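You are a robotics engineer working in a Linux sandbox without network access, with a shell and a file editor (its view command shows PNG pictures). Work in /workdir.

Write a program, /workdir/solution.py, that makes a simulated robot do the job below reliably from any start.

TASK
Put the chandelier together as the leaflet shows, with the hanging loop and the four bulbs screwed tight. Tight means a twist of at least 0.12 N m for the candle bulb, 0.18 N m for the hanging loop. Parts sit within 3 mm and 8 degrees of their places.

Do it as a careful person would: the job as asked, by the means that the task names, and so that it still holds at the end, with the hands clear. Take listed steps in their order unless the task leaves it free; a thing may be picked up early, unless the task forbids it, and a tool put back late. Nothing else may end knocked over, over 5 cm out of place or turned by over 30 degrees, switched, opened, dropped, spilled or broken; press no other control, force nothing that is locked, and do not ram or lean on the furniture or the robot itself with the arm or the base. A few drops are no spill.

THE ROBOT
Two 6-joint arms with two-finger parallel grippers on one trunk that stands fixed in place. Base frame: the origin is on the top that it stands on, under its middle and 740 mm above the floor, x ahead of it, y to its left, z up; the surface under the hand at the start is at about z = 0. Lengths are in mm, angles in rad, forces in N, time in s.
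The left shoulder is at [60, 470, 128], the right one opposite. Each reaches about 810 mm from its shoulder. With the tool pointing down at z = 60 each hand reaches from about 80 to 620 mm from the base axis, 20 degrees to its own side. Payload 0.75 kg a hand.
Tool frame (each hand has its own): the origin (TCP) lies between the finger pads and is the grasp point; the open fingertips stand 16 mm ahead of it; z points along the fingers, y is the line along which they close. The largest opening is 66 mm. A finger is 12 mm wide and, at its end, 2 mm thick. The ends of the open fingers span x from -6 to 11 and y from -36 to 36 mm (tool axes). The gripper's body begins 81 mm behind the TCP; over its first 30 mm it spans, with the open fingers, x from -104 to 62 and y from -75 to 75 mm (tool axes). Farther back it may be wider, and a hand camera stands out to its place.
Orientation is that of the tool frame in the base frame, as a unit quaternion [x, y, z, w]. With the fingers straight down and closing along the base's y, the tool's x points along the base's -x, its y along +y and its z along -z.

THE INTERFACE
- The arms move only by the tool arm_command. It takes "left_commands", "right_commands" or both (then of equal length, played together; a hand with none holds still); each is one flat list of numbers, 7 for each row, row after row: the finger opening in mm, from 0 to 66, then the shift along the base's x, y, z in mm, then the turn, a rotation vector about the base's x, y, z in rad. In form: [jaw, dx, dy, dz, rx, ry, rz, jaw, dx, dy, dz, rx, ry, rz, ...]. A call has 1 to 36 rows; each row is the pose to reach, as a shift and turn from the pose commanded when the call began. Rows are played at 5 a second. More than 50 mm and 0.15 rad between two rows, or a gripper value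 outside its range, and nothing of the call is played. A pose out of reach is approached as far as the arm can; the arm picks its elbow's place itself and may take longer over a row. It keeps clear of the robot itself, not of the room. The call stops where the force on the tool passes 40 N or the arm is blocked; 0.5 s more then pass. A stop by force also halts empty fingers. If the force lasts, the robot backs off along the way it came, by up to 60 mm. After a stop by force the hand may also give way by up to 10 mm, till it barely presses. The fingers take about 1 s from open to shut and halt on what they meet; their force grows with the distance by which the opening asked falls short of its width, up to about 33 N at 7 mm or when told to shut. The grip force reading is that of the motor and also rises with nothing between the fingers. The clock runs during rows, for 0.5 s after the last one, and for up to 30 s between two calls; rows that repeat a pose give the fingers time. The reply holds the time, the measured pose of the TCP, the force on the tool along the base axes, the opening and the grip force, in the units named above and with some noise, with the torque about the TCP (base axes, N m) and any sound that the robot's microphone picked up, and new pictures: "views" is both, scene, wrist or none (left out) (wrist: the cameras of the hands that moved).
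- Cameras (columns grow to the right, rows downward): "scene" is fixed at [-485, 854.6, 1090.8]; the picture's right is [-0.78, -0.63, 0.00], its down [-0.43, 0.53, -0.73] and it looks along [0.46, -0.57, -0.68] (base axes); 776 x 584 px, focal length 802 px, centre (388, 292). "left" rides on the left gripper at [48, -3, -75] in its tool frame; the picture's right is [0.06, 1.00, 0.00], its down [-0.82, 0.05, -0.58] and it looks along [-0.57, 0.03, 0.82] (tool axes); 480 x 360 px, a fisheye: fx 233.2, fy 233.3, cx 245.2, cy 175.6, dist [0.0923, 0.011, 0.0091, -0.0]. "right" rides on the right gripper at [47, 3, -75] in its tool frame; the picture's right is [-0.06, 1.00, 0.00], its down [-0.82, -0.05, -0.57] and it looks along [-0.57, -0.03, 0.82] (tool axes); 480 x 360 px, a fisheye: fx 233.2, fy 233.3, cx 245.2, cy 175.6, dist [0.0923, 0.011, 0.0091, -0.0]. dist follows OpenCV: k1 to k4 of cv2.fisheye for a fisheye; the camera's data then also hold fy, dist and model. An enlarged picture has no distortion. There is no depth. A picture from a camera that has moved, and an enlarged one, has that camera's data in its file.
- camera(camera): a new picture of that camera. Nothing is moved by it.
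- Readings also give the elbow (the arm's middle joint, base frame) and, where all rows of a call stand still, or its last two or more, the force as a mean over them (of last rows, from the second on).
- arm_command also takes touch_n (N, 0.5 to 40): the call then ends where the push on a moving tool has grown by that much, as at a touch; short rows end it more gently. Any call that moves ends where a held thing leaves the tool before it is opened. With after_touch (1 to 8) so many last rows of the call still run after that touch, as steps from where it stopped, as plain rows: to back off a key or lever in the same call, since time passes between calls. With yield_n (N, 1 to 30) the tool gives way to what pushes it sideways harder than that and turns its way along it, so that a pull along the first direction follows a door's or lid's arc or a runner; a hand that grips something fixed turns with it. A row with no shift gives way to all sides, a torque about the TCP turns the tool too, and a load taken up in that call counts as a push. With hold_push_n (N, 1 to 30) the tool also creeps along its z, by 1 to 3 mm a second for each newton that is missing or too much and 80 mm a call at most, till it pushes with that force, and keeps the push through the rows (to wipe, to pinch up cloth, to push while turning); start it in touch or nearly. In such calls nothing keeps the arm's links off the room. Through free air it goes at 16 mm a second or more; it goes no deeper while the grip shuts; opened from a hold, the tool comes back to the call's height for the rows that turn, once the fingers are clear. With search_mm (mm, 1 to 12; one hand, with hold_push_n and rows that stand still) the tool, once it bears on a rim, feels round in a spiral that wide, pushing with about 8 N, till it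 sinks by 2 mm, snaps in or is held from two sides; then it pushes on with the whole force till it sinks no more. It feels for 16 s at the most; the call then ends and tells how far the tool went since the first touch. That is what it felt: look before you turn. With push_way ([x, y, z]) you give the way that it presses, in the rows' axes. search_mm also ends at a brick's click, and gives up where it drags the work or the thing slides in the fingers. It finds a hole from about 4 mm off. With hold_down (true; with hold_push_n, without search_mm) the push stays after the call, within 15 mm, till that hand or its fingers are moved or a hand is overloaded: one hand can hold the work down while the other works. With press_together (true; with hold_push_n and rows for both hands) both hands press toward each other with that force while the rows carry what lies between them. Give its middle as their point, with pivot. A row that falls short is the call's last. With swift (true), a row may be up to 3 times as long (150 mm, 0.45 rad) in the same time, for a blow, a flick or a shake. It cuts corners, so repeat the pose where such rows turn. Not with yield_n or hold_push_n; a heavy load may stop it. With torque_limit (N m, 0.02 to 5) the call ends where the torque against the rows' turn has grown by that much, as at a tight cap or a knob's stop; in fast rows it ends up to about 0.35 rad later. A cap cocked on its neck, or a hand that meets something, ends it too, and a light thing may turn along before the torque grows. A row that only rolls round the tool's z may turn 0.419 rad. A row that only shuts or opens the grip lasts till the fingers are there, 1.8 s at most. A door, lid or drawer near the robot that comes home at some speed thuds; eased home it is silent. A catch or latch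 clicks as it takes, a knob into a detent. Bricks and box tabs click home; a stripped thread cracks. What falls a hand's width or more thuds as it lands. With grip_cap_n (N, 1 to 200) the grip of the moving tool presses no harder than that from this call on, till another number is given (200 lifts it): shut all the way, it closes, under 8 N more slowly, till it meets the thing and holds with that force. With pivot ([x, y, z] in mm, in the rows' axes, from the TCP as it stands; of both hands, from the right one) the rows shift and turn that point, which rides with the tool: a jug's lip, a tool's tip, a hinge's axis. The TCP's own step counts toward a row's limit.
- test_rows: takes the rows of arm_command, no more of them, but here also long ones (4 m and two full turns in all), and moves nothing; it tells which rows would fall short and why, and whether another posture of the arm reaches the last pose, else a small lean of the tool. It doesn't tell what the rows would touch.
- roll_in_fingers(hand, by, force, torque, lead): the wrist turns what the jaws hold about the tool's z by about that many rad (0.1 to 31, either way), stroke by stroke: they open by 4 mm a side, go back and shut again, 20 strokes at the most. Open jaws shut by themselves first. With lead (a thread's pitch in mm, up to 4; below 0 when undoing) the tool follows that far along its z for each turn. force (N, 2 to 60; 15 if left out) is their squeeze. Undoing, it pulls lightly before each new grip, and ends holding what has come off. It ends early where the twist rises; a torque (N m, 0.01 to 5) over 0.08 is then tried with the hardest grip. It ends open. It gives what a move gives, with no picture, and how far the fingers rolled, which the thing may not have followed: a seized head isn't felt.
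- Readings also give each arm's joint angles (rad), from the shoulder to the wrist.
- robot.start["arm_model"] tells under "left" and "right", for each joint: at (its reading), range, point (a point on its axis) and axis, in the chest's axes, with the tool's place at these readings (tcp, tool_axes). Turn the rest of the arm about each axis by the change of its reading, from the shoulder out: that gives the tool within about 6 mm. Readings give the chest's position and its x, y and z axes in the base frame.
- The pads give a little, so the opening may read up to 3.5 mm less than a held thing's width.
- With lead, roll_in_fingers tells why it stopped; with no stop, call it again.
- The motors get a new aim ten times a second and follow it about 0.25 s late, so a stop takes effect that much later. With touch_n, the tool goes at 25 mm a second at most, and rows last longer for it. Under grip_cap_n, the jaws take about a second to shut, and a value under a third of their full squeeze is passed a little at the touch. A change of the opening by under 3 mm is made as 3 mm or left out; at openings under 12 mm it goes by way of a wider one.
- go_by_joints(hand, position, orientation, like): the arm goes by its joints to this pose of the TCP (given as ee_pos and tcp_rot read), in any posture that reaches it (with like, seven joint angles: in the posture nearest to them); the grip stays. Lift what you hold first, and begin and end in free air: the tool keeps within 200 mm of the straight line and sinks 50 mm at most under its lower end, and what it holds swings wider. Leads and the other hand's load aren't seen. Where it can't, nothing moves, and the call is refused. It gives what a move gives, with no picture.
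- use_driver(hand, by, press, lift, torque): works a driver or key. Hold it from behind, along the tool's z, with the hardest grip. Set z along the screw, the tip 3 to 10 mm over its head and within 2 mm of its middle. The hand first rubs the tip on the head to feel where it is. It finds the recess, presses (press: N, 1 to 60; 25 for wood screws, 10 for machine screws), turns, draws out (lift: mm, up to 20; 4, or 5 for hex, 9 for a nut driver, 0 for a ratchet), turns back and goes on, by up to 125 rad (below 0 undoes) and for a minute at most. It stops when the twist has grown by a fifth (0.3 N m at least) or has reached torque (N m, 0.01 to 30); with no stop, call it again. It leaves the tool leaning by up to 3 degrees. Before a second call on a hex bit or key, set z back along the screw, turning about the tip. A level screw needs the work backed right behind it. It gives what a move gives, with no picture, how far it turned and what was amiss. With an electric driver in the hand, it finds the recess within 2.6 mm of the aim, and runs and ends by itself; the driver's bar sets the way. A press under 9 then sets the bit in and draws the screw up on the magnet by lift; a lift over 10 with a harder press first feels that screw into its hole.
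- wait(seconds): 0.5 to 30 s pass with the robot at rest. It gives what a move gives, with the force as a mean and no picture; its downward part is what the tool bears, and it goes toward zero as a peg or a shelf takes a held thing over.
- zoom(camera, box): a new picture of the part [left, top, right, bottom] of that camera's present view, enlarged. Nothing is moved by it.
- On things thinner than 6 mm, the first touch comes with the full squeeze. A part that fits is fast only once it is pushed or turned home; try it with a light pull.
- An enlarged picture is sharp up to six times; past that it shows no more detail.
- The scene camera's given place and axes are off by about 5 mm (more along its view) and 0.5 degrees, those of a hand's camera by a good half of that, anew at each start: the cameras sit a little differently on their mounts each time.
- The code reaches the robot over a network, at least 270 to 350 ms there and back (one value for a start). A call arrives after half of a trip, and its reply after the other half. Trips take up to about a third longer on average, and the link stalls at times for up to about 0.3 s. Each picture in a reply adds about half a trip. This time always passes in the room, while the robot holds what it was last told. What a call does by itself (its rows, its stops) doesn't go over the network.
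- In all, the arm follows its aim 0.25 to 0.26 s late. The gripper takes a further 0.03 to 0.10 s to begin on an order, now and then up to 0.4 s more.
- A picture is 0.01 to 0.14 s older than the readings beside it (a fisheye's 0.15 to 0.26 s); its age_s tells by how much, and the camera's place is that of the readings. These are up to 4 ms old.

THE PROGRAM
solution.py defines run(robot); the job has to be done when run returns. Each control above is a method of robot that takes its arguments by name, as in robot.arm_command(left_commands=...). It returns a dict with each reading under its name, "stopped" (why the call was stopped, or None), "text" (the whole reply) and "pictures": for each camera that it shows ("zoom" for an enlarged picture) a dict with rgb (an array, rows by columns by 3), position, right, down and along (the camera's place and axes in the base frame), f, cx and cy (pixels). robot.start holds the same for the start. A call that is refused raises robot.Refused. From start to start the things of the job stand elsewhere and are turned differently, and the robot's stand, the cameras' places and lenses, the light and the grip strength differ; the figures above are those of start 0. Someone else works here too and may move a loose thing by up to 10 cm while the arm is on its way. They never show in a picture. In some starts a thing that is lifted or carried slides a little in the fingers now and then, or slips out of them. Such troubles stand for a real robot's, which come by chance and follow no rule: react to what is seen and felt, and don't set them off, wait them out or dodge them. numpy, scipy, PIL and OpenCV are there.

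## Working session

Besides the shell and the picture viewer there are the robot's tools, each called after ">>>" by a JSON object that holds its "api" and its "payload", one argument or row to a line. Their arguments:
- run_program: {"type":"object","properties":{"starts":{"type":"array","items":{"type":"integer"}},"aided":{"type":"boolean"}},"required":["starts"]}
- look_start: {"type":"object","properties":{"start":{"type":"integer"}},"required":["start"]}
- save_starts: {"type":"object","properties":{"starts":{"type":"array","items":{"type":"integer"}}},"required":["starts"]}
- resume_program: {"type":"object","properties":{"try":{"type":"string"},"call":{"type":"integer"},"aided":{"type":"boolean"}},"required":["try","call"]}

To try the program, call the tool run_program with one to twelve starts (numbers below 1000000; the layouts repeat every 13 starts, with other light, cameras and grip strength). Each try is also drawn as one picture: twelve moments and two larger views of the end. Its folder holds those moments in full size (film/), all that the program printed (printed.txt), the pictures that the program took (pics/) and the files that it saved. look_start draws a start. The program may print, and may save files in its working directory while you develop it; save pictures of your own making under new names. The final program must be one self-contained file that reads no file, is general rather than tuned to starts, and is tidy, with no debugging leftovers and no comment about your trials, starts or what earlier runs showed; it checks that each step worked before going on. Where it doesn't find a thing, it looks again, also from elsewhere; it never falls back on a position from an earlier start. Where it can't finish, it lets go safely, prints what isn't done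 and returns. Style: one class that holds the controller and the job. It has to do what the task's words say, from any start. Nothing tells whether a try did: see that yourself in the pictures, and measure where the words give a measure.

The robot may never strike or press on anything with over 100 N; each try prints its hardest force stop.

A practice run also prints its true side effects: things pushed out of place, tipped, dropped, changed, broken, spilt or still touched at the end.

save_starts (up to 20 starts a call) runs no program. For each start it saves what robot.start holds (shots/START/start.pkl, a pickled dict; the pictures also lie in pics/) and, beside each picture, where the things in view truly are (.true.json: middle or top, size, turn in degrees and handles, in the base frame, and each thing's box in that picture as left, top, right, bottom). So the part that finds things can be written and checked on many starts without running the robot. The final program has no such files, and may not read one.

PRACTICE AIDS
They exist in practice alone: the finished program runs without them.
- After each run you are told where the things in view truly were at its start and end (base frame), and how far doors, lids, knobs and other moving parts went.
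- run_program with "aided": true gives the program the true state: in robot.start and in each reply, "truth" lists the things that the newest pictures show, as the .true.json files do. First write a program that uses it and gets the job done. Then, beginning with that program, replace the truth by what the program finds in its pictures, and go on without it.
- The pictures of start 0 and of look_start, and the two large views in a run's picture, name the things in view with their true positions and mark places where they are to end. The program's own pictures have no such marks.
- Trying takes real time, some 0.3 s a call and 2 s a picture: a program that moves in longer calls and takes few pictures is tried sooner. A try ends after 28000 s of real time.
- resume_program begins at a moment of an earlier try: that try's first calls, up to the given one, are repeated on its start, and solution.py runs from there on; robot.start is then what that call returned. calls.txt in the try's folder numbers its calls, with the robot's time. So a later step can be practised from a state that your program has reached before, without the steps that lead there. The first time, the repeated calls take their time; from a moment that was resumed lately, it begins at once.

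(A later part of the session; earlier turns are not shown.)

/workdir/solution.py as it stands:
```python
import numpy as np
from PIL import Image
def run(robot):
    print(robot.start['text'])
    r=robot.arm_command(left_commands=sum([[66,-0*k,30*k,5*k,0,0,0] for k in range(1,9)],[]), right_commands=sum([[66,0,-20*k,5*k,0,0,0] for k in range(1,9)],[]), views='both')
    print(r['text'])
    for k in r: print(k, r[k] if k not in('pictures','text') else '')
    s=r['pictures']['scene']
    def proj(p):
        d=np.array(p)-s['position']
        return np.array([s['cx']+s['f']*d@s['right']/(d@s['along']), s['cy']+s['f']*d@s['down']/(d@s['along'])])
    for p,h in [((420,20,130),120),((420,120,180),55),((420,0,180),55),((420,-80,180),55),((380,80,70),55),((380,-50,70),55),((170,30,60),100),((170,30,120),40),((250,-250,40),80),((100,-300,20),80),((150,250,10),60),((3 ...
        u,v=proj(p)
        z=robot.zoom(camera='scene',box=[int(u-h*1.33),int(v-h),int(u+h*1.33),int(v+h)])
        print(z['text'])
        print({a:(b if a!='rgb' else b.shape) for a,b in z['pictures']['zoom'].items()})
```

>>> {"api": "run_program", "payload": {
  "starts": [9],
  "aided": true
}}

```text
start 9: the program ran to its end; ended at 9 s after 13 calls; force stops 0; side effects: none; picture: runs/002_start9/film.png
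truly, at the start (base frame, mm): drip dish middle [10.0, 116.0, 9.0], turned -95.0 degrees; candle collar middle [250.0, 192.0, 8.0], turned -120.0 degrees; candle sleeve middle [133.0, -180.0, 25.0], turned -72.0 degrees; drip dish middle [45.0, 327.0, 9.0], turned -71.0 degrees; candle collar middle [232.0, 300.0, 8.0], turned -80.0 degrees; candle sleeve middle [155.0, -129.0, 25.0], turned -120.0 degrees; drip dish middle [123.0, 192.0, 9.0], turned -105.0 degrees; candle collar middle [337.0, 317.0, 8.0], turned -98.0 degrees; candle sleeve middle [116.0, -274.0, 25.0], turned -107.0 degrees; drip dish middle [152.0, 304.0, 9.0], turned -83.0 degrees; candle collar middle [184.0, 447.0, 8.0], turned -100.0 degrees; candle sleeve middle [217.0, -344.0, 25.0], turned -106.0 degrees; center vase middle [64.0, -161.0, 34.0], turned -111.0 degrees; neck bead middle [42.0, -281.0, 14.0], turned -113.0 degrees; candle bulb middle [270.0, -166.0, 50.0], turned -90.0 degrees; candle bulb middle [270.0, -232.0, 50.0], turned -90.0 degrees
truly, at the end (base frame, mm): drip dish middle [10.0, 116.0, 9.0], turned -95.0 degrees; candle collar middle [250.0, 192.0, 8.0], turned -120.0 degrees; candle sleeve middle [133.0, -180.0, 25.0], turned -72.0 degrees; drip dish middle [45.0, 327.0, 9.0], turned -71.0 degrees; candle collar middle [232.0, 300.0, 8.0], turned -80.0 degrees; candle sleeve middle [155.0, -129.0, 25.0], turned -120.0 degrees; drip dish middle [123.0, 192.0, 9.0], turned -105.0 degrees; candle collar middle [337.0, 317.0, 8.0], turned -98.0 degrees; candle sleeve middle [116.0, -274.0, 25.0], turned -107.0 degrees; drip dish middle [152.0, 304.0, 9.0], turned -83.0 degrees; candle collar middle [184.0, 447.0, 8.0], turned -100.0 degrees; candle sleeve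 middle [217.0, -344.0, 25.0], turned -106.0 degrees; center vase middle [64.0, -161.0, 34.0], turned -111.0 degrees; neck bead middle [42.0, -281.0, 14.0], turned -113.0 degrees; candle bulb middle [270.0, -166.0, 50.0], turned -90.0 degrees; candle bulb middle [270.0, -232.0, 50.0], turned -90.0 degrees
6.9, 'cx': -316.7, 'cy': 1157.7, 'age_s': 0.062, 'rgb': (584, 776, 3)}
5.28 times; it has an f, cx and cy of its own
{'position': array([-278.2, -394.5,  976.4]), 'right': array([ 0.6335, -0.7737,  0.    ]), 'down': array([-0.6703, -0.5488, -0.4994]), 'along': array([ 0.3864,  0.3164, -0.8664]), 'f': 3766.9, 'cx': 232.3, 'cy': 1083.8, 'age_s': 0.06, 'rgb': (584, 776, 3)}
5.31 times; it has an f, cx and cy of its own
{'position': array([-278.2, -394.5,  976.4]), 'right': array([ 0.6335, -0.7737,  0.    ]), 'down': array([-0.6703, -0.5488, -0.4994]), 'along': array([ 0.3864,  0.3164, -0.8664]), 'f': 3788.4, 'cx': -105.7, 'cy': 881.3, 'age_s': 0.077, 'rgb': (584, 776, 3)}
2.92 times; it has an f, cx and cy of its own
{'position': array([-278.2, -394.5,  976.4]), 'right': array([ 0.6335, -0.7737,  0.    ]), 'down': array([-0.6703, -0.5488, -0.4994]), 'along': array([ 0.3864,  0.3164, -0.8664]), 'f': 2081.7, 'cx': 472.6, 'cy': 437.9, 'age_s': 0.095, 'rgb': (584, 776, 3)}
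7.30 times; it has an f, cx and cy of its own
{'position': array([-278.2, -394.5,  976.4]), 'right': array([ 0.6335, -0.7737,  0.    ]), 'down': array([-0.6703, -0.5488, -0.4994]), 'along': array([ 0.3864,  0.3164, -0.8664]), 'f': 5209.0, 'cx': 614.3, 'cy': 817.6, 'age_s': 0.086, 'rgb': (584, 776, 3)}
3.64 times; it has an f, cx and cy of its own
{'position': array([-278.2, -394.5,  976.4]), 'right': array([ 0.6335, -0.7737,  0.    ]), 'down': array([-0.6703, -0.5488, -0.4994]), 'along': array([ 0.3864,  0.3164, -0.8664]), 'f': 2599.7, 'cx': -156.7, 'cy': 208.2, 'age_s': 0.064, 'rgb': (584, 776, 3)}
3.64 times; it has an f, cx and cy of its own
{'position': array([-278.2, -394.5,  976.4]), 'right': array([ 0.6335, -0.7737,  0.    ]), 'down': array([-0.6703, -0.5488, -0.4994]), 'along': array([ 0.3864,  0.3164, -0.8664]), 'f': 2599.7, 'cx': -40.1, 'cy': -152.5, 'age_s': 0.072, 'rgb': (584, 776, 3)}
4.85 times; it has an f, cx and cy of its own
{'position': array([-278.2, -394.5,  976.4]), 'right': array([ 0.6335, -0.7737,  0.    ]), 'down': array([-0.6703, -0.5488, -0.4994]), 'along': array([ 0.3864,  0.3164, -0.8664]), 'f': 3460.8, 'cx': 1042.8, 'cy': 747.9, 'age_s': 0.079, 'rgb': (584, 776, 3)}
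4.85 times; it has an f, cx and cy of its own
{'position': array([-278.2, -394.5,  976.4]), 'right': array([ 0.6335, -0.7737,  0.    ]), 'down': array([-0.6703, -0.5488, -0.4994]), 'along': array([ 0.3864,  0.3164, -0.8664]), 'f': 3460.8, 'cx': 751.8, 'cy': 1000.1, 'age_s': 0.077, 'rgb': (584, 776, 3)}
```

```bash
cd /workdir; ls -R runs/002_start9; head -c 3500 runs/002_start9/printed.txt; cat runs/002_start9/calls.txt | cut -c1-200
```

```text
runs/002_start9:
calls.txt
film
film.png
pics
printed.txt
solution.py

runs/002_start9/film:
00_0s.png
01_0s.png
02_2s.png
03_2s.png
04_2s.png
05_2s.png
06_8s.png
07_8s.png
08_8s.png
09_8s.png
10_9s.png
11_9s.png

runs/002_start9/pics:
000_left.json
000_left.png
000_right.json
000_right.png
000_scene.json
000_scene.png
001_left.json
001_left.png
001_right.json
001_right.png
001_scene.json
001_scene.png
002_zoom.json
002_zoom.png
003_zoom.json
003_zoom.png
004_zoom.json
004_zoom.png
005_zoom.json
005_zoom.png
006_zoom.json
006_zoom.png
007_zoom.json
007_zoom.png
008_zoom.json
008_zoom.png
009_zoom.json
009_zoom.png
010_zoom.json
010_zoom.png
012_zoom.json
012_zoom.png
013_zoom.json
013_zoom.png
014_zoom.json
014_zoom.png
clock: 0.0
left_ee_pos: [287.1, 27.4, 239.6]
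left_tcp_rot: [0.004, 1.0, 0.01, -0.005]
left_contact_force: [-0.4, 0.0, 0.0]
left_moment: [0.02, 0.03, -0.03]
left_gripper_width: 65.9
left_grasp_force: 0.0
left_joint angles: [1.096, 0.595, 0.0, 0.649, 0.0, 1.92, 1.089]
left_elbow: [160.0, 275.9, 343.0]
right_ee_pos: [374.5, -364.3, 242.0]
right_tcp_rot: [0.001, 1.0, -0.003, -0.009]
right_contact_force: [-0.5, -0.3, 0.2]
right_moment: [-0.02, -0.03, -0.01]
right_gripper_width: 65.9
right_grasp_force: 0.1
right_joint angles: [0.323, -0.077, 0.0, 1.614, 0.002, 1.623, 0.323]
right_elbow: [94.0, -459.1, 432.0]
chest position: [0.1, -0.2, 127.9]
chest axes: [[1.0, -0.0004, 0.0], [0.0004, 1.0, 0.0], [0.0, 0.0, 1.0]]
clock: 2.3
left_ee_pos: [287.8, 263.9, 284.5]
left_tcp_rot: [0.002, 1.0, 0.004, -0.006]
left_contact_force: [4.2, -4.0, 3.3]
left_moment: [-0.07, -0.13, 0.13]
left_gripper_width: 65.9
left_grasp_force: 0.0
left_joint angles: [0.733, -0.148, 0.0, 1.55, 0.003, 1.756, 0.726]
left_elbow: [71.1, 460.0, 433.9]
right_ee_pos: [373.3, -520.9, 281.8]
right_tcp_rot: [0.001, 1.0, 0.002, -0.01]
right_contact_force: [-5.3, 1.5, -5.2]
right_moment: [0.01, -0.07, -0.11]
right_gripper_width: 65.9
right_grasp_force: 0.1
right_joint angles: [-0.161, -0.113, 0.0, 1.522, 0.0, 1.754, -0.161]
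right_elbow: [85.0, -474.0, 432.9]
left joints allow a turn about the tool's z of: [3.665, -2.269]
right joints allow a turn about the tool's z of: [3.142, -2.793]
chest position: [0.1, -0.2, 127.9]
chest axes: [[1.0, 0.0, 0.0], [0.0, 1.0, 0.0], [0.0, 0.0, 1.0]]
stopped None
text 
clock 2.3
left_ee_pos [287.8, 263.9, 284.5]
left_tcp_rot [0.002, 1.0, 0.004, -0.006]
left_contact_force [4.2, -4.0, 3.3]
left_moment [-0.07, -0.13, 0.13]
left_gripper_width 65.9
left_grasp_force 0.0
left_joint angles [0.733, -0.148, 0.0, 1.55, 0.003, 1.756, 0.726]
left_elbow [71.1, 460.0, 433.9]
right_ee_pos [373.3, -520.9, 281.8]
right_tcp_rot [0.001, 1.0, 0.002, -0.01]
right_contact_force [-5.3, 1.5, -5.2]
right_moment [0.01, -0.07, -0.11]
right_gripper_width 65.9
right_grasp_force 0.1
right_joint angles [-0.161, -0.113, 0.0, 1.522, 0.0, 1.754, -0.161]
right_elbow [85.0, -474.0, 432.9]
left joints allow a turn about the tool's z of [3.665, -2.269]
right joints allow a turn about the tool's z of [3.142, -2.793]
chest position [0.1, -0.2, 127.9]
chest axes [[1.0, 0.0, 0.0], [0.0, 1.0, 0.0], [0.0, 0.0, 1.0]]
truth [{'name': 'drip dish', 'centre': [10.0, 116.0, 9.0], 'size': [58.0, 55.0, 17.0], 'yaw': -95.0, 'tilt': 0, 'foot_top_z': [0.0, 17.0]}, {'name': 'candle collar', 'centre': [250.0, 192.0, 8.0], 'size': [33.0, 31.0, 16.0], 'yaw': -120.0, 'tilt': 0, 'foot_top_z': [0.0, 16.0]}, {'name': 'candle sleeve', 'centre': [133.0, -180.0, 25.0], 'size': [26.0, 25.0, 50.0], 'yaw': -72.0, 'tilt': 0, 'foot_top_z': [0.0, 50.0]}, {'name': 'drip dish', 'centre': [45.0, 327.0, 9.0], 'size': [58.0, 55.0, 17.0], 'yaw': -71.0, 'tilt': 0, 'foot_top_z': [0.0, 17.0]}, {'name': 'candle collar', 'centre': [232.0, 300.0, 8.0], 'size': [33.0, 31.0, 16.0], 'yaw': -80.0, 'tilt': 0, 'foot_top_z': [0.0, 16.0]}, {'name': 'candle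 sleeve', 'centre': [155.0, -129.0, 25.0], 'size': [26.0, 25.0, 50.0], 'yaw': -120.0, 'tilt': 0, 'foot_top_z': [0.0, 50.0]}, {'name': 'drip dish', 'centre': [123.0, 192.0, 9.0], 'size': [58.0, 55.0, 17.0], 'yaw': -105.0, 'tilt': 0, 'foot_top_z': [0.0, 17.0]}, {'name': 'candle collar', 'centre': [337.0, 317.0, 8.0], 'size': [33.0, 31.0, 16.0], 'yaw': -98.0, 'tilt': 0, 'foot_top_z': [0.0, 16.0]}, {'1 2.3 s arm_command
2 3.2 s zoom
3 3.7 s zoom
4 4.3 s zoom
5 4.8 s zoom
6 5.3 s zoom
7 5.9 s zoom
8 6.4 s zoom
9 7.0 s zoom
10 7.5 s zoom
11 8.1 s zoom
12 8.6 s zoom
13 9.1 s zoom
```

View /workdir/runs/002_start9/pics/002_zoom.png

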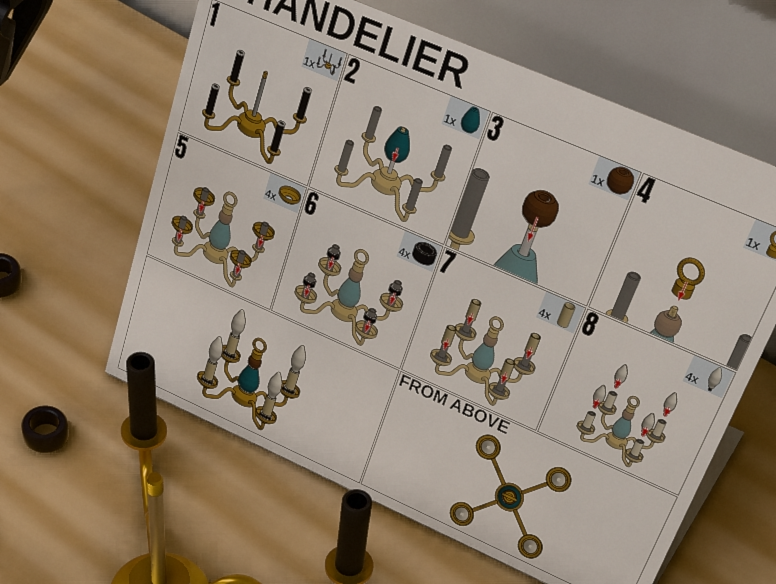

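View /workdir/runs/002_start9/pics/008_zoom.png

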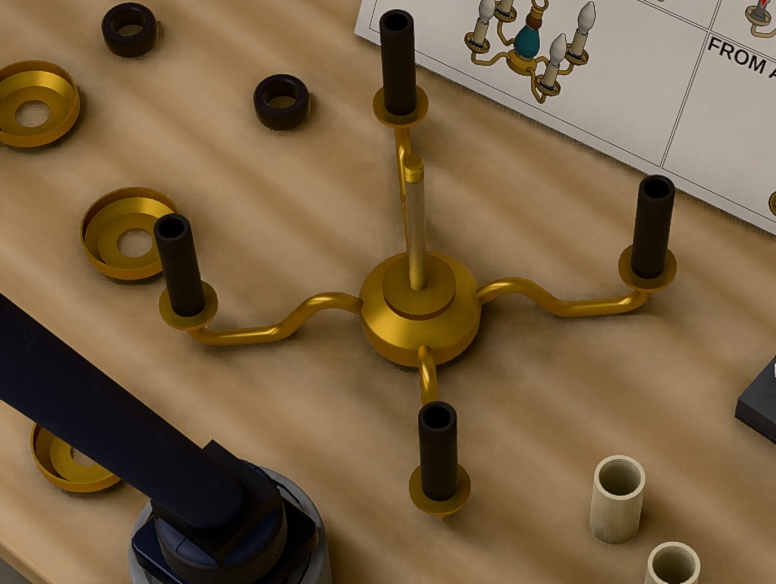

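```bash
cd /workdir; cat > mont.py <<'EOF'
import sys
from PIL import Image, ImageDraw
def mont(files,out,cols=2,scale=1.0,label=True):
    ims=[Image.open(f).convert('RGB') for f in files]
    ims=[i.resize((int(i.width*scale),int(i.height*scale)),Image.LANCZOS) if scale!=1 else i for i in ims]
    w=max(i.width for i in ims);h=max(i.height for i in ims)
    W=Image.new('RGB',(w*cols,h*((len(ims)+cols-1)//cols)))
    d=ImageDraw.Draw(W)
    for j,im in enumerate(ims):
        W.paste(im,((j%cols)*w,(j//cols)*h))
        if label: d.text(((j%cols)*w+3,(j//cols)*h+3),files[j].split('/')[-1],fill=(255,0,0))
    W.save(out)
if __name__=='__main__':
    mont(sys.argv[4:],sys.argv[1],int(sys.argv[2]),float(sys.argv[3]))
EOF
cd runs/002_start9/pics; python3 ../../../mont.py /workdir/tmp/a.png 2 1 003_zoom.png 004_zoom.png 006_zoom.png 007_zoom.png;  python3 ../../../mont.py /workdir/tmp/b.png 2 1 009_zoom.png 010_zoom.png 012_zoom.png 013_zoom.png
```

```text
(no output)
```

View /workdir/tmp/a.png

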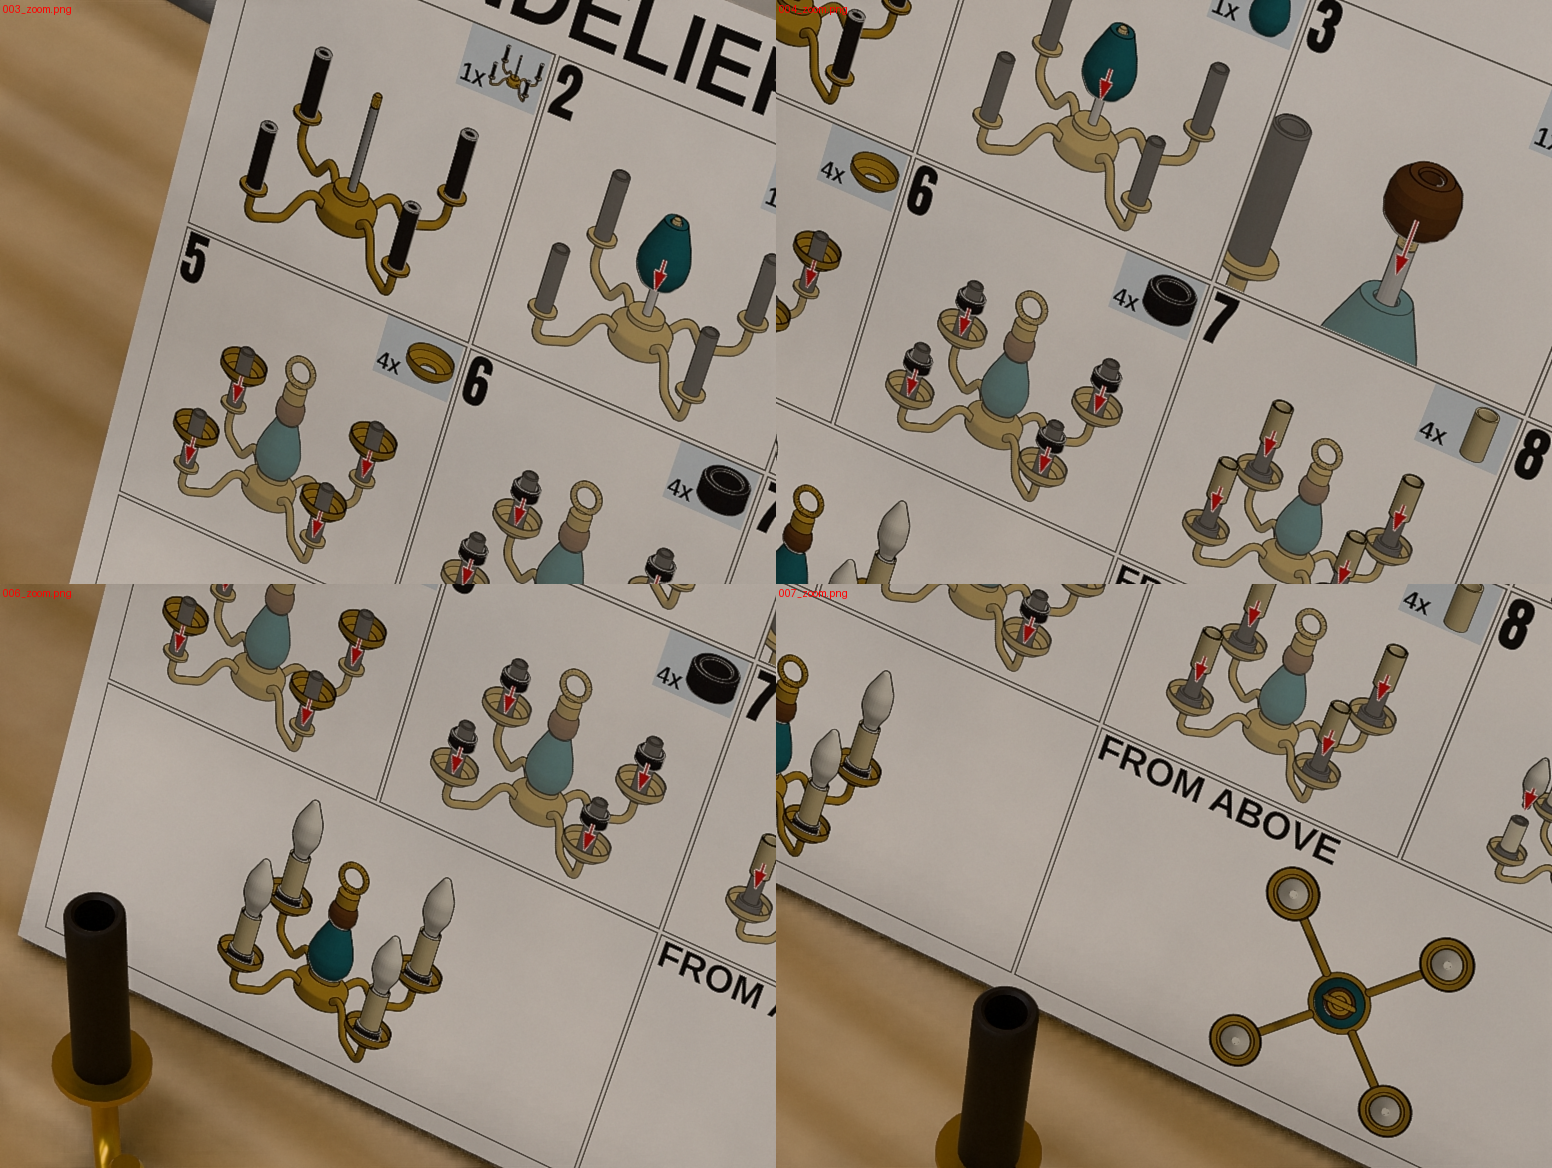

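View /workdir/tmp/b.png

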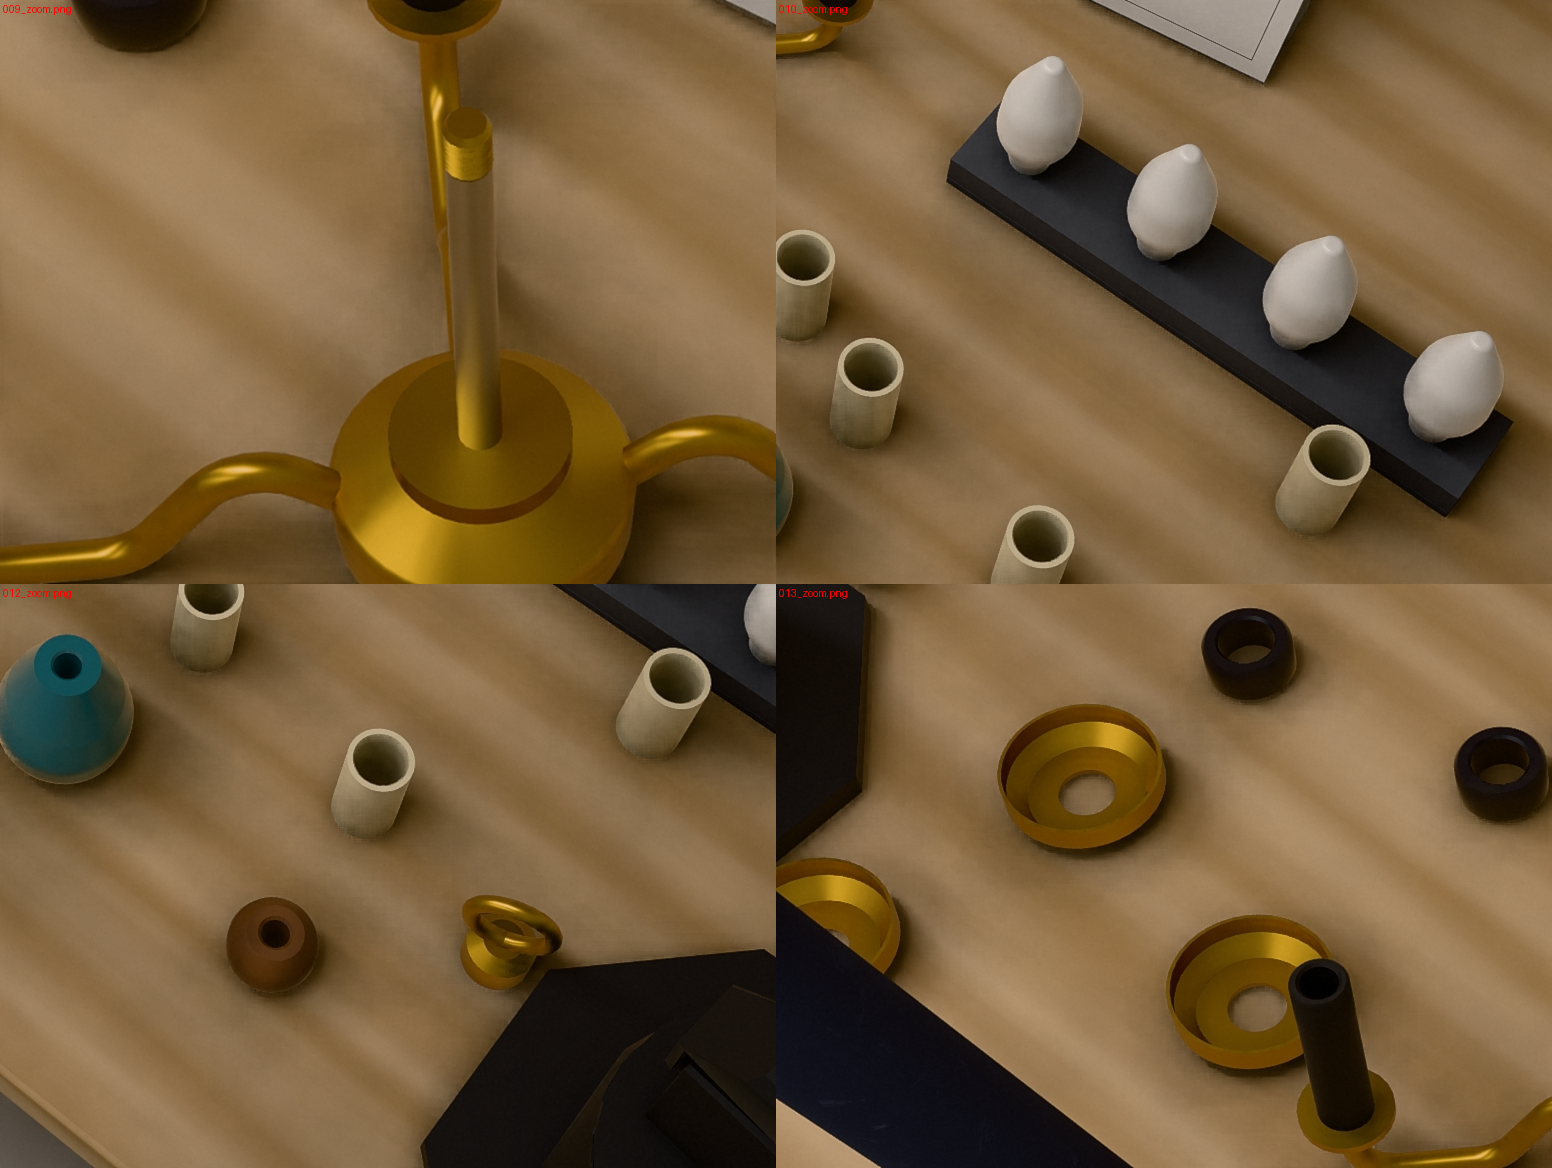

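```bash
cd /workdir; df -h . | tail -1
cat > devlog.py <<'EOF'
import pickle as _pk, zlib as _zl, os as _os
class _Log:
    """Development wrapper: records every call."""
    def __init__(s, robot):
        s._r = robot; s.Refused = robot.Refused; s.start = robot.start; s.f = open('log.pkl', 'wb'); s.n = 0
        s._put('start', {}, robot.start)
    def _put(s, name, kw, r):
        q = dict(r)
        q['pictures'] = {c: dict({a: b for a, b in p.items() if a != 'rgb'}, crc=_zl.crc32(np.ascontiguousarray(p['rgb']).tobytes())) for c, p in (r.get('pictures') or {}).items()}
        _pk.dump((s.n, name, kw, q), s.f); s.f.flush(); s.n += 1
    def note(s, tag, **kw):
        _pk.dump((s.n, 'note', dict(kw, tag=tag), {}), s.f); s.f.flush()
    def __getattr__(s, name):
        fn = getattr(s._r, name)
        def call(**kw):
            r = fn(**kw); s._put(name, kw, r); return r
        return call
EOF
cat > rd.py <<'EOF'
import pickle, glob, zlib, os, json, numpy as np
from PIL import Image
def load(run):
    if not os.path.isdir(run): run=sorted(glob.glob(f'/workdir/runs/{int(run):03d}_*'))[0]
    fn=glob.glob(run+'/**/log.pkl',recursive=True)[0]
    L=[]
    with open(fn,'rb') as f:
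        while True:
            try: L.append(pickle.load(f))
            except (EOFError,pickle.UnpicklingError): break
    ix=run+'/crc.json'
    if os.path.exists(ix): M={int(k):v for k,v in json.load(open(ix)).items()}
    else:
        M={zlib.crc32(np.asarray(Image.open(p).convert('RGB')).tobytes()):p for p in glob.glob(run+'/pics/*.png')}
        json.dump(M,open(ix,'w'))
    for n,name,kw,r in L:
        for c,p in r.get('pictures',{}).items(): p['file']=M.get(p['crc'])
    return L
def rgb(p):
    if 'rgb' not in p: p['rgb']=np.asarray(Image.open(p['file']).convert('RGB'))
    return p['rgb']
EOF
cat > e1.py <<'EOF'
def run(robot):
    import os, sys, time
    print(os.getcwd(), os.listdir('.'), os.cpu_count())
    robot=_Log(robot)
    r=robot.arm_command(left_commands=sum([[66,8*k,30*k,0*k,0,0,0] for k in range(1,9)],[]), right_commands=sum([[66,8*k,-15*k,0*k,0,0,0] for k in range(1,9)],[]), views='scene')
    s=r['pictures']['scene']
    def proj(p):
        d=np.array(p)-s['position']
        return np.array([s['cx']+s['f']*d@s['right']/(d@s['along']), s['cy']+s['f']*d@s['down']/(d@s['along'])])
    for p,h in [((170,30,60),90),((170,30,90),49),((70,-340,20),49)]:
        u,v=proj(p)
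        u=np.clip(u,h*1.33,775-h*1.33); v=np.clip(v,h,583-h)
        z=robot.zoom(camera='scene',box=[int(u-h*1.33),int(v-h),int(u+h*1.33),int(v+h)])
        print([t for t in z.get('truth',[]) if t['name'] not in ('drip dish','candle collar','candle sleeve','candle bulb','center vase','neck bead')], len(z.get('truth',[])))
EOF
(echo "import numpy as np"; cat devlog.py e1.py) > solution.py
```

```text
/dev/vda        252G  1.4G   80G   2% /
```

>>> {"api": "run_program", "payload": {
  "starts": [5],
  "aided": true
}}

```text
start 5: the program ran to its end; ended at 4 s after 4 calls; force stops 0; side effects: none; picture: runs/003_start5/film.png
truly, at the start (base frame, mm): drip dish middle [58.0, 203.0, 9.0], turned -76.0 degrees; candle collar middle [241.0, 234.0, 8.0], turned -119.0 degrees; candle sleeve middle [200.0, -154.0, 25.0], turned -104.0 degrees; drip dish middle [42.0, 301.0, 9.0], turned -100.0 degrees; candle collar middle [288.0, 291.0, 8.0], turned -91.0 degrees; candle sleeve middle [201.0, -256.0, 25.0], turned -87.0 degrees; drip dish middle [141.0, 189.0, 9.0], turned -101.0 degrees; candle collar middle [218.0, 328.0, 8.0], turned -81.0 degrees; candle sleeve middle [90.0, -242.0, 25.0], turned -101.0 degrees; drip dish middle [154.0, 350.0, 9.0], turned -85.0 degrees; candle collar middle [263.0, 411.0, 8.0], turned -60.0 degrees; candle sleeve middle [157.0, -256.0, 25.0], turned -92.0 degrees; center vase middle [34.0, -149.0, 34.0], turned -62.0 degrees; neck bead middle [107.0, -126.0, 14.0], turned -90.0 degrees; candle bulb middle [270.0, -166.0, 50.0], turned -90.0 degrees; candle bulb middle [270.0, -232.0, 50.0], turned -90.0 degrees
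truly, at the end (base frame, mm): drip dish middle [58.0, 203.0, 9.0], turned -76.0 degrees; candle collar middle [241.0, 234.0, 8.0], turned -119.0 degrees; candle sleeve middle [200.0, -154.0, 25.0], turned -104.0 degrees; drip dish middle [42.0, 301.0, 9.0], turned -100.0 degrees; candle collar middle [288.0, 291.0, 8.0], turned -91.0 degrees; candle sleeve middle [201.0, -256.0, 25.0], turned -87.0 degrees; drip dish middle [141.0, 189.0, 9.0], turned -101.0 degrees; candle collar middle [218.0, 328.0, 8.0], turned -81.0 degrees; candle sleeve middle [90.0, -242.0, 25.0], turned -101.0 degrees; drip dish middle [154.0, 350.0, 9.0], turned -85.0 degrees; candle collar middle [263.0, 411.0, 8.0], turned -60.0 degrees; candle sleeve middle [157.0, -256.0, 25.0], turned -92.0 degrees; center vase middle [34.0, -149.0, 34.0], turned -62.0 degrees; neck bead middle [107.0, -126.0, 14.0], turned -90.0 degrees; candle bulb middle [270.0, -166.0, 50.0], turned -90.0 degrees; candle bulb middle [270.0, -232.0, 50.0], turned -90.0 degrees
/workdir/runs/003_start5 ['.link', 'solution.py', 'printed.txt', 'pics'] 2
[] 16
[] 16
[] 16
```

```bash
cd /workdir/runs/003_start5/pics; ls; python3 ../../../mont.py /workdir/tmp/a.png 2 1 001_scene.png 002_zoom.png 003_zoom.png 004_zoom.png
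```

```text
000_left.json
000_left.png
000_right.json
000_right.png
000_scene.json
000_scene.png
001_scene.json
001_scene.png
002_zoom.json
002_zoom.png
003_zoom.json
003_zoom.png
004_zoom.json
004_zoom.png
```

View /workdir/tmp/a.png

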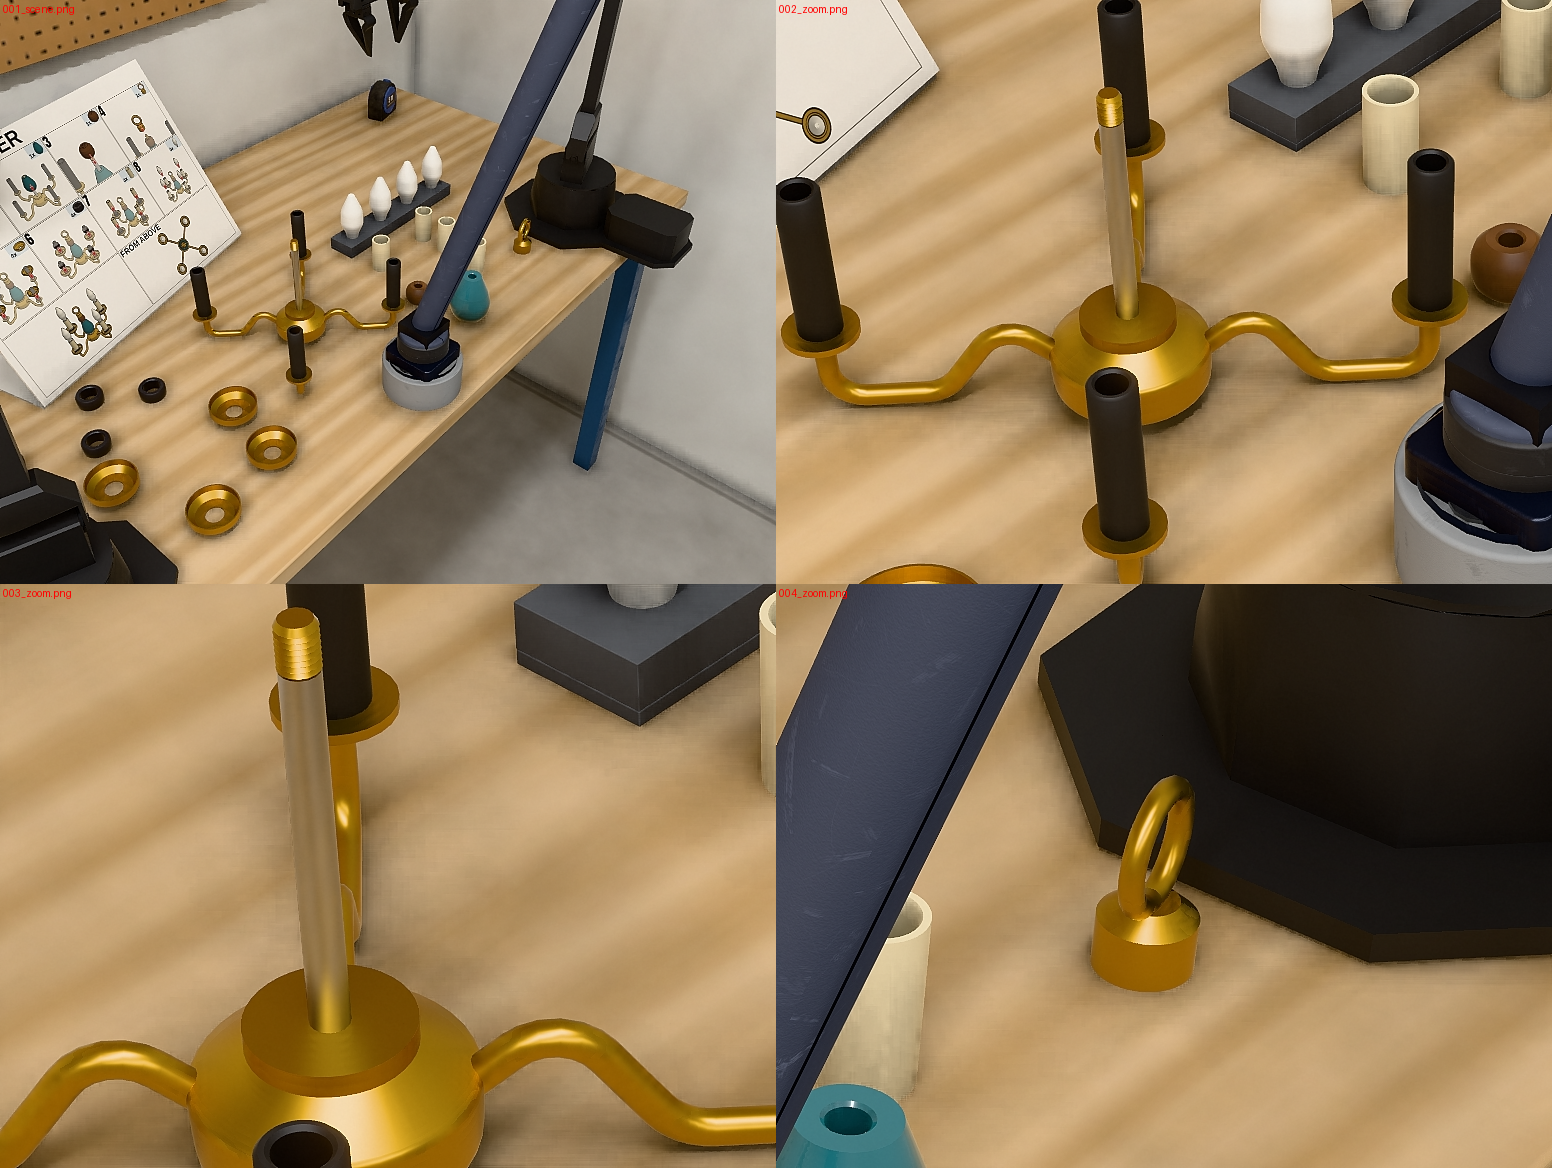

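```bash
cd /workdir; cat > tmp/m1.py <<'EOF'
import json,numpy as np
def cam(f):
    c=json.load(open(f)); return {k:np.array(v) for k,v in c.items() if k!='model'}
def ray(c,u,v):
    d=c['along']+c['right']*(u-c['cx'])/c['f']+c['down']*(v-c['cy'])/c['f']; return d/np.linalg.norm(d)
def atz(c,u,v,z):
    d=ray(c,u,v); return c['position']+d*(z-c['position'][2])/d[2]
def tri(a,ua,b,ub):
    A=np.zeros((3,3));B=np.zeros(3)
    for c,u in((a,ua),(b,ub)):
        d=ray(c,*u);M=np.eye(3)-np.outer(d,d);A+=M;B+=M@c['position']
    p=np.linalg.solve(A,B); return p.round(1), np.linalg.norm(np.cross(p-a['position'],ray(a,*ua))).round(1)
s5=cam('runs/003_start5/pics/001_scene.json');z5=cam('runs/003_start5/pics/002_zoom.json');z9=cam('runs/002_start9/pics/008_zoom.json')
print('leaflet',atz(s5,44,405,0),atz(s5,241,229,0))
l9=cam('runs/002_start9/pics/002_zoom.json'); print(atz(l9,106,372,0))
s9=cam('runs/002_start9/pics/000_scene.json'); print(atz(s9,1345-776,257,0),tri(s5,(136,60),s9,(1426-776,79)))
print('rod',tri(z5,(1109-776,93),z9,(414,161)))
print('FL',tri(z5,(797-776,187),z9,(396,21)))
print('FR',tri(z5,(1121-776,6),z9,(656,187)))
print('NR',tri(z5,(1431-776,159),z9,(438,415)))
print('NL',tri(z5,(1112-776,380),z9,(172,227)))
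print('flange FL',tri(z5,(821-776,327),z9,(400,103)))
print('flange NR',tri(z5,(1430-776,299),z9,(440,488)))
print('flange NL',tri(z5,(1126-776,525),z9,(188,303)))
print('hubtop',tri(z5,(1128-776,312),z9,(419,286)))
EOF
python3 tmp/m1.py
```

```text
leaflet [333.32302214 339.48044043   0.        ] [445.55081237 -78.76480499   0.        ]
[331.98770122 197.73404349   0.        ]
[ 394.4076922  -223.93207284    0.        ] (array([ 716.6, -145.9,  158.5]), np.float64(43.4))
rod (array([194.2,  30.2, 149.1]), np.float64(0.9))
FL (array([283.6, 119.4, 109.8]), np.float64(0.5))
FR (array([282.2, -57.4, 110. ]), np.float64(1.4))
NR (array([105. , -58.4, 111.2]), np.float64(1.9))
NL (array([105.8, 118.7, 109.5]), np.float64(1.5))
flange FL (array([284.5, 120.4,  37.7]), np.float64(1.1))
flange NR (array([105. , -58.4,  38.1]), np.float64(1.7))
flange NL (array([105.8, 119.6,  37.5]), np.float64(2.3))
hubtop (array([194.5,  30.5,  38. ]), np.float64(1.0))
```

```bash
cd /workdir
cat > dv.py <<'EOF'
"""dev motion helpers"""
import numpy as np, sys
from scipy.spatial.transform import Rotation as Rot
exec(open('/workdir/devlog.py').read())
Log=_Log
def rv(v): return Rot.from_rotvec(np.asarray(v,float)).as_matrix()
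def vr(R): return Rot.from_matrix(R).as_rotvec()
DOWN=np.diag([-1.,1,-1])
def ori(yaw,tilt=0):
    """yaw (deg): heading of the tool's -x (away from camera); tilt>0: fingers lean toward the camera side (camera on top)"""
    return rv([0,0,np.radians(yaw)])@rv([0,np.radians(tilt),0])@DOWN
class Kin:
    def __init__(s,start,h):
        m=start['arm_model'][h]; k=[0,1,3,4,5,6]
        s.at=np.array(m['at'])[k]; s.pt=np.array(m['point'])[k]+np.array(start['chest position']); s.ax=np.array(m['axis'])[k]
        s.ax/=np.linalg.norm(s.ax,axis=1)[:,None]
        s.rng=np.array(m['range'])[k]; s.tcp=np.array(m['tcp'])+np.array(start['chest position']); s.R=Rot.from_matrix(np.array(m['tool_axes']).T).as_matrix()
    def fk(s,q,full=False):
        R=np.eye(3);t=np.zeros(3);A=[];P=[]
        for i in range(6):
            A.append(R@s.ax[i]);P.append(R@s.pt[i]+t)
            r=rv(s.ax[i]*(q[i]-s.at[i])); t=t+R@(s.pt[i]-r@s.pt[i]); R=R@r
        p=R@s.tcp+t
        if not full: return p,R@s.R
        A=np.array(A);P=np.array(P)
        return p,R@s.R,np.vstack([np.cross(A,p-P).T,A.T]),P,A
    def ik(s,p,R,q):
        q=np.array(q,float)
        for _ in range(60):
            a,B,J,_,_=s.fk(q,True); e=np.r_[p-a,200*vr(R@B.T)]; J=J.copy();J[3:]*=200
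            if np.linalg.norm(e)<1e-3: break
            d=np.linalg.solve(J.T@J+4*np.eye(6),J.T@e); q+=d*min(1,0.3/np.abs(d).max())
        return q,np.linalg.norm(e)
def qof(r,h): return np.array(r[h+'_joint angles'])[[0,1,3,4,5,6]]
def pose(r,h): return np.array(r[h+'_ee_pos']),Rot.from_quat(r[h+'_tcp_rot']).as_matrix()
class Dev:
    def __init__(s,robot):
        s.rb=Log(robot); s.r=robot.start; s.cmd={h:pose(s.r,h) for h in('left','right')}; s.jaw={h:66 for h in s.cmd}
        s.kin={h:Kin(robot.start,h) for h in s.cmd}
    def rows(s,h,p,R,jaw=None,step=35,hold=0,n=None):
        p0,R0=s.cmd[h]; d=np.array(p,float)-p0; w=vr(R@R0.T)
        n=n or int(max(1,np.ceil(np.linalg.norm(d)/step),np.ceil(np.linalg.norm(w)/0.14)))
        j=s.jaw[h] if jaw is None else jaw
        return [[j,*(d*k/n),*(w*k/n)] for k in range(1,n+1)]+[[j,*d,*w]]*hold
    def go(s,step=35,hold=0,n=None,opts={},**T):
        rows={h:s.rows(h,*t,step=step,hold=hold,n=n) if len(t)==3 else s.rows(h,*t,None,step=step,hold=hold,n=n) for h,t in T.items()}
        N=max(map(len,rows.values()))
        kw={h+'_commands':[float(x) for row in v+[v[-1]]*(N-len(v)) for x in row] for h,v in rows.items()}
        s.r=s.rb.arm_command(**kw,**opts)
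        for h,t in T.items():
            s.cmd[h]=(np.array(t[0],float),t[1]); s.jaw[h]=rows[h][-1][0]
        s.rb.note('cmd',cmd=dict(s.cmd))
        if s.r['stopped']: print('STOPPED',s.r['stopped'])
        return s.r
    def show(s,h,tag=''):
        p,R=pose(s.r,h); print(tag,h,'p',p,'err',(p-s.cmd[h][0]).round(1),np.degrees(vr(R@s.cmd[h][1].T)).round(1),'F',s.r[h+'_contact_force'],'M',s.r[h+'_moment'],'w',s.r[h+'_gripper_width'],s.r[h+'_grasp_force'])
EOF
cat > solution.py <<'EOF'
import sys; sys.path.insert(0,'/workdir')
from dv import *
def run(robot):
    d=Dev(robot)
    V={'views':'wrist'}
    seq=[((280,250,220),0,0,(260,-250,240),0,0),
         ((220,280,130),-60,0,(170,-230,190),60,0),
         ((200,200,130),-60,0,(170,-150,190),80,0),
         ((160,200,180),-60,-30,(130,-150,200),80,-30),
         ((190,60,220),-70,-30,(170,0,220),80,-30),
         ((260,-40,200),-70,-30,(200,-300,220),60,0),
         ((190,100,220),-70,0,(200,-300,220),60,0),
         ((200,300,200),0,0,(280,100,200),70,-30),
         ((200,300,200),60,0,(190,20,220),70,0),
         ((220,250,160),100,0,(220,-150,220),0,0),
         ((220,230,120),100,30,(220,-200,220),-90,0),
         ((170,200,150),90,30,(180,-150,220),-80,30),
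         ((260,-30,200),90,30,(200,-330,220),-80,0),
         ((220,250,200),90,0,(260,100,210),-85,30),
         ((220,250,200),0,0,(220,-200,220),-60,0),
        ]
    for pl,yl,tl,pr,yr,tr in seq:
        r=d.go(left=(pl,ori(yl,tl)),right=(pr,ori(yr,tr)),opts={'views':'none'},hold=1)
        for h in('left','right'):
            d.show(h)
            d.rb.camera(camera=h)
        print(qof(r,'left'),qof(r,'right'))
        if tl or tr: d.rb.camera(camera='scene')
    z=d.rb.zoom(camera='left',box=[0,0,480,360]);print(z['text'])
    z=d.rb.zoom(camera='right',box=[140,40,340,190]);print(z['text'])
    z=d.rb.zoom(camera='right',box=[200,40,300,190]);print(z['text'])
EOF
```

```text
(no output)
```

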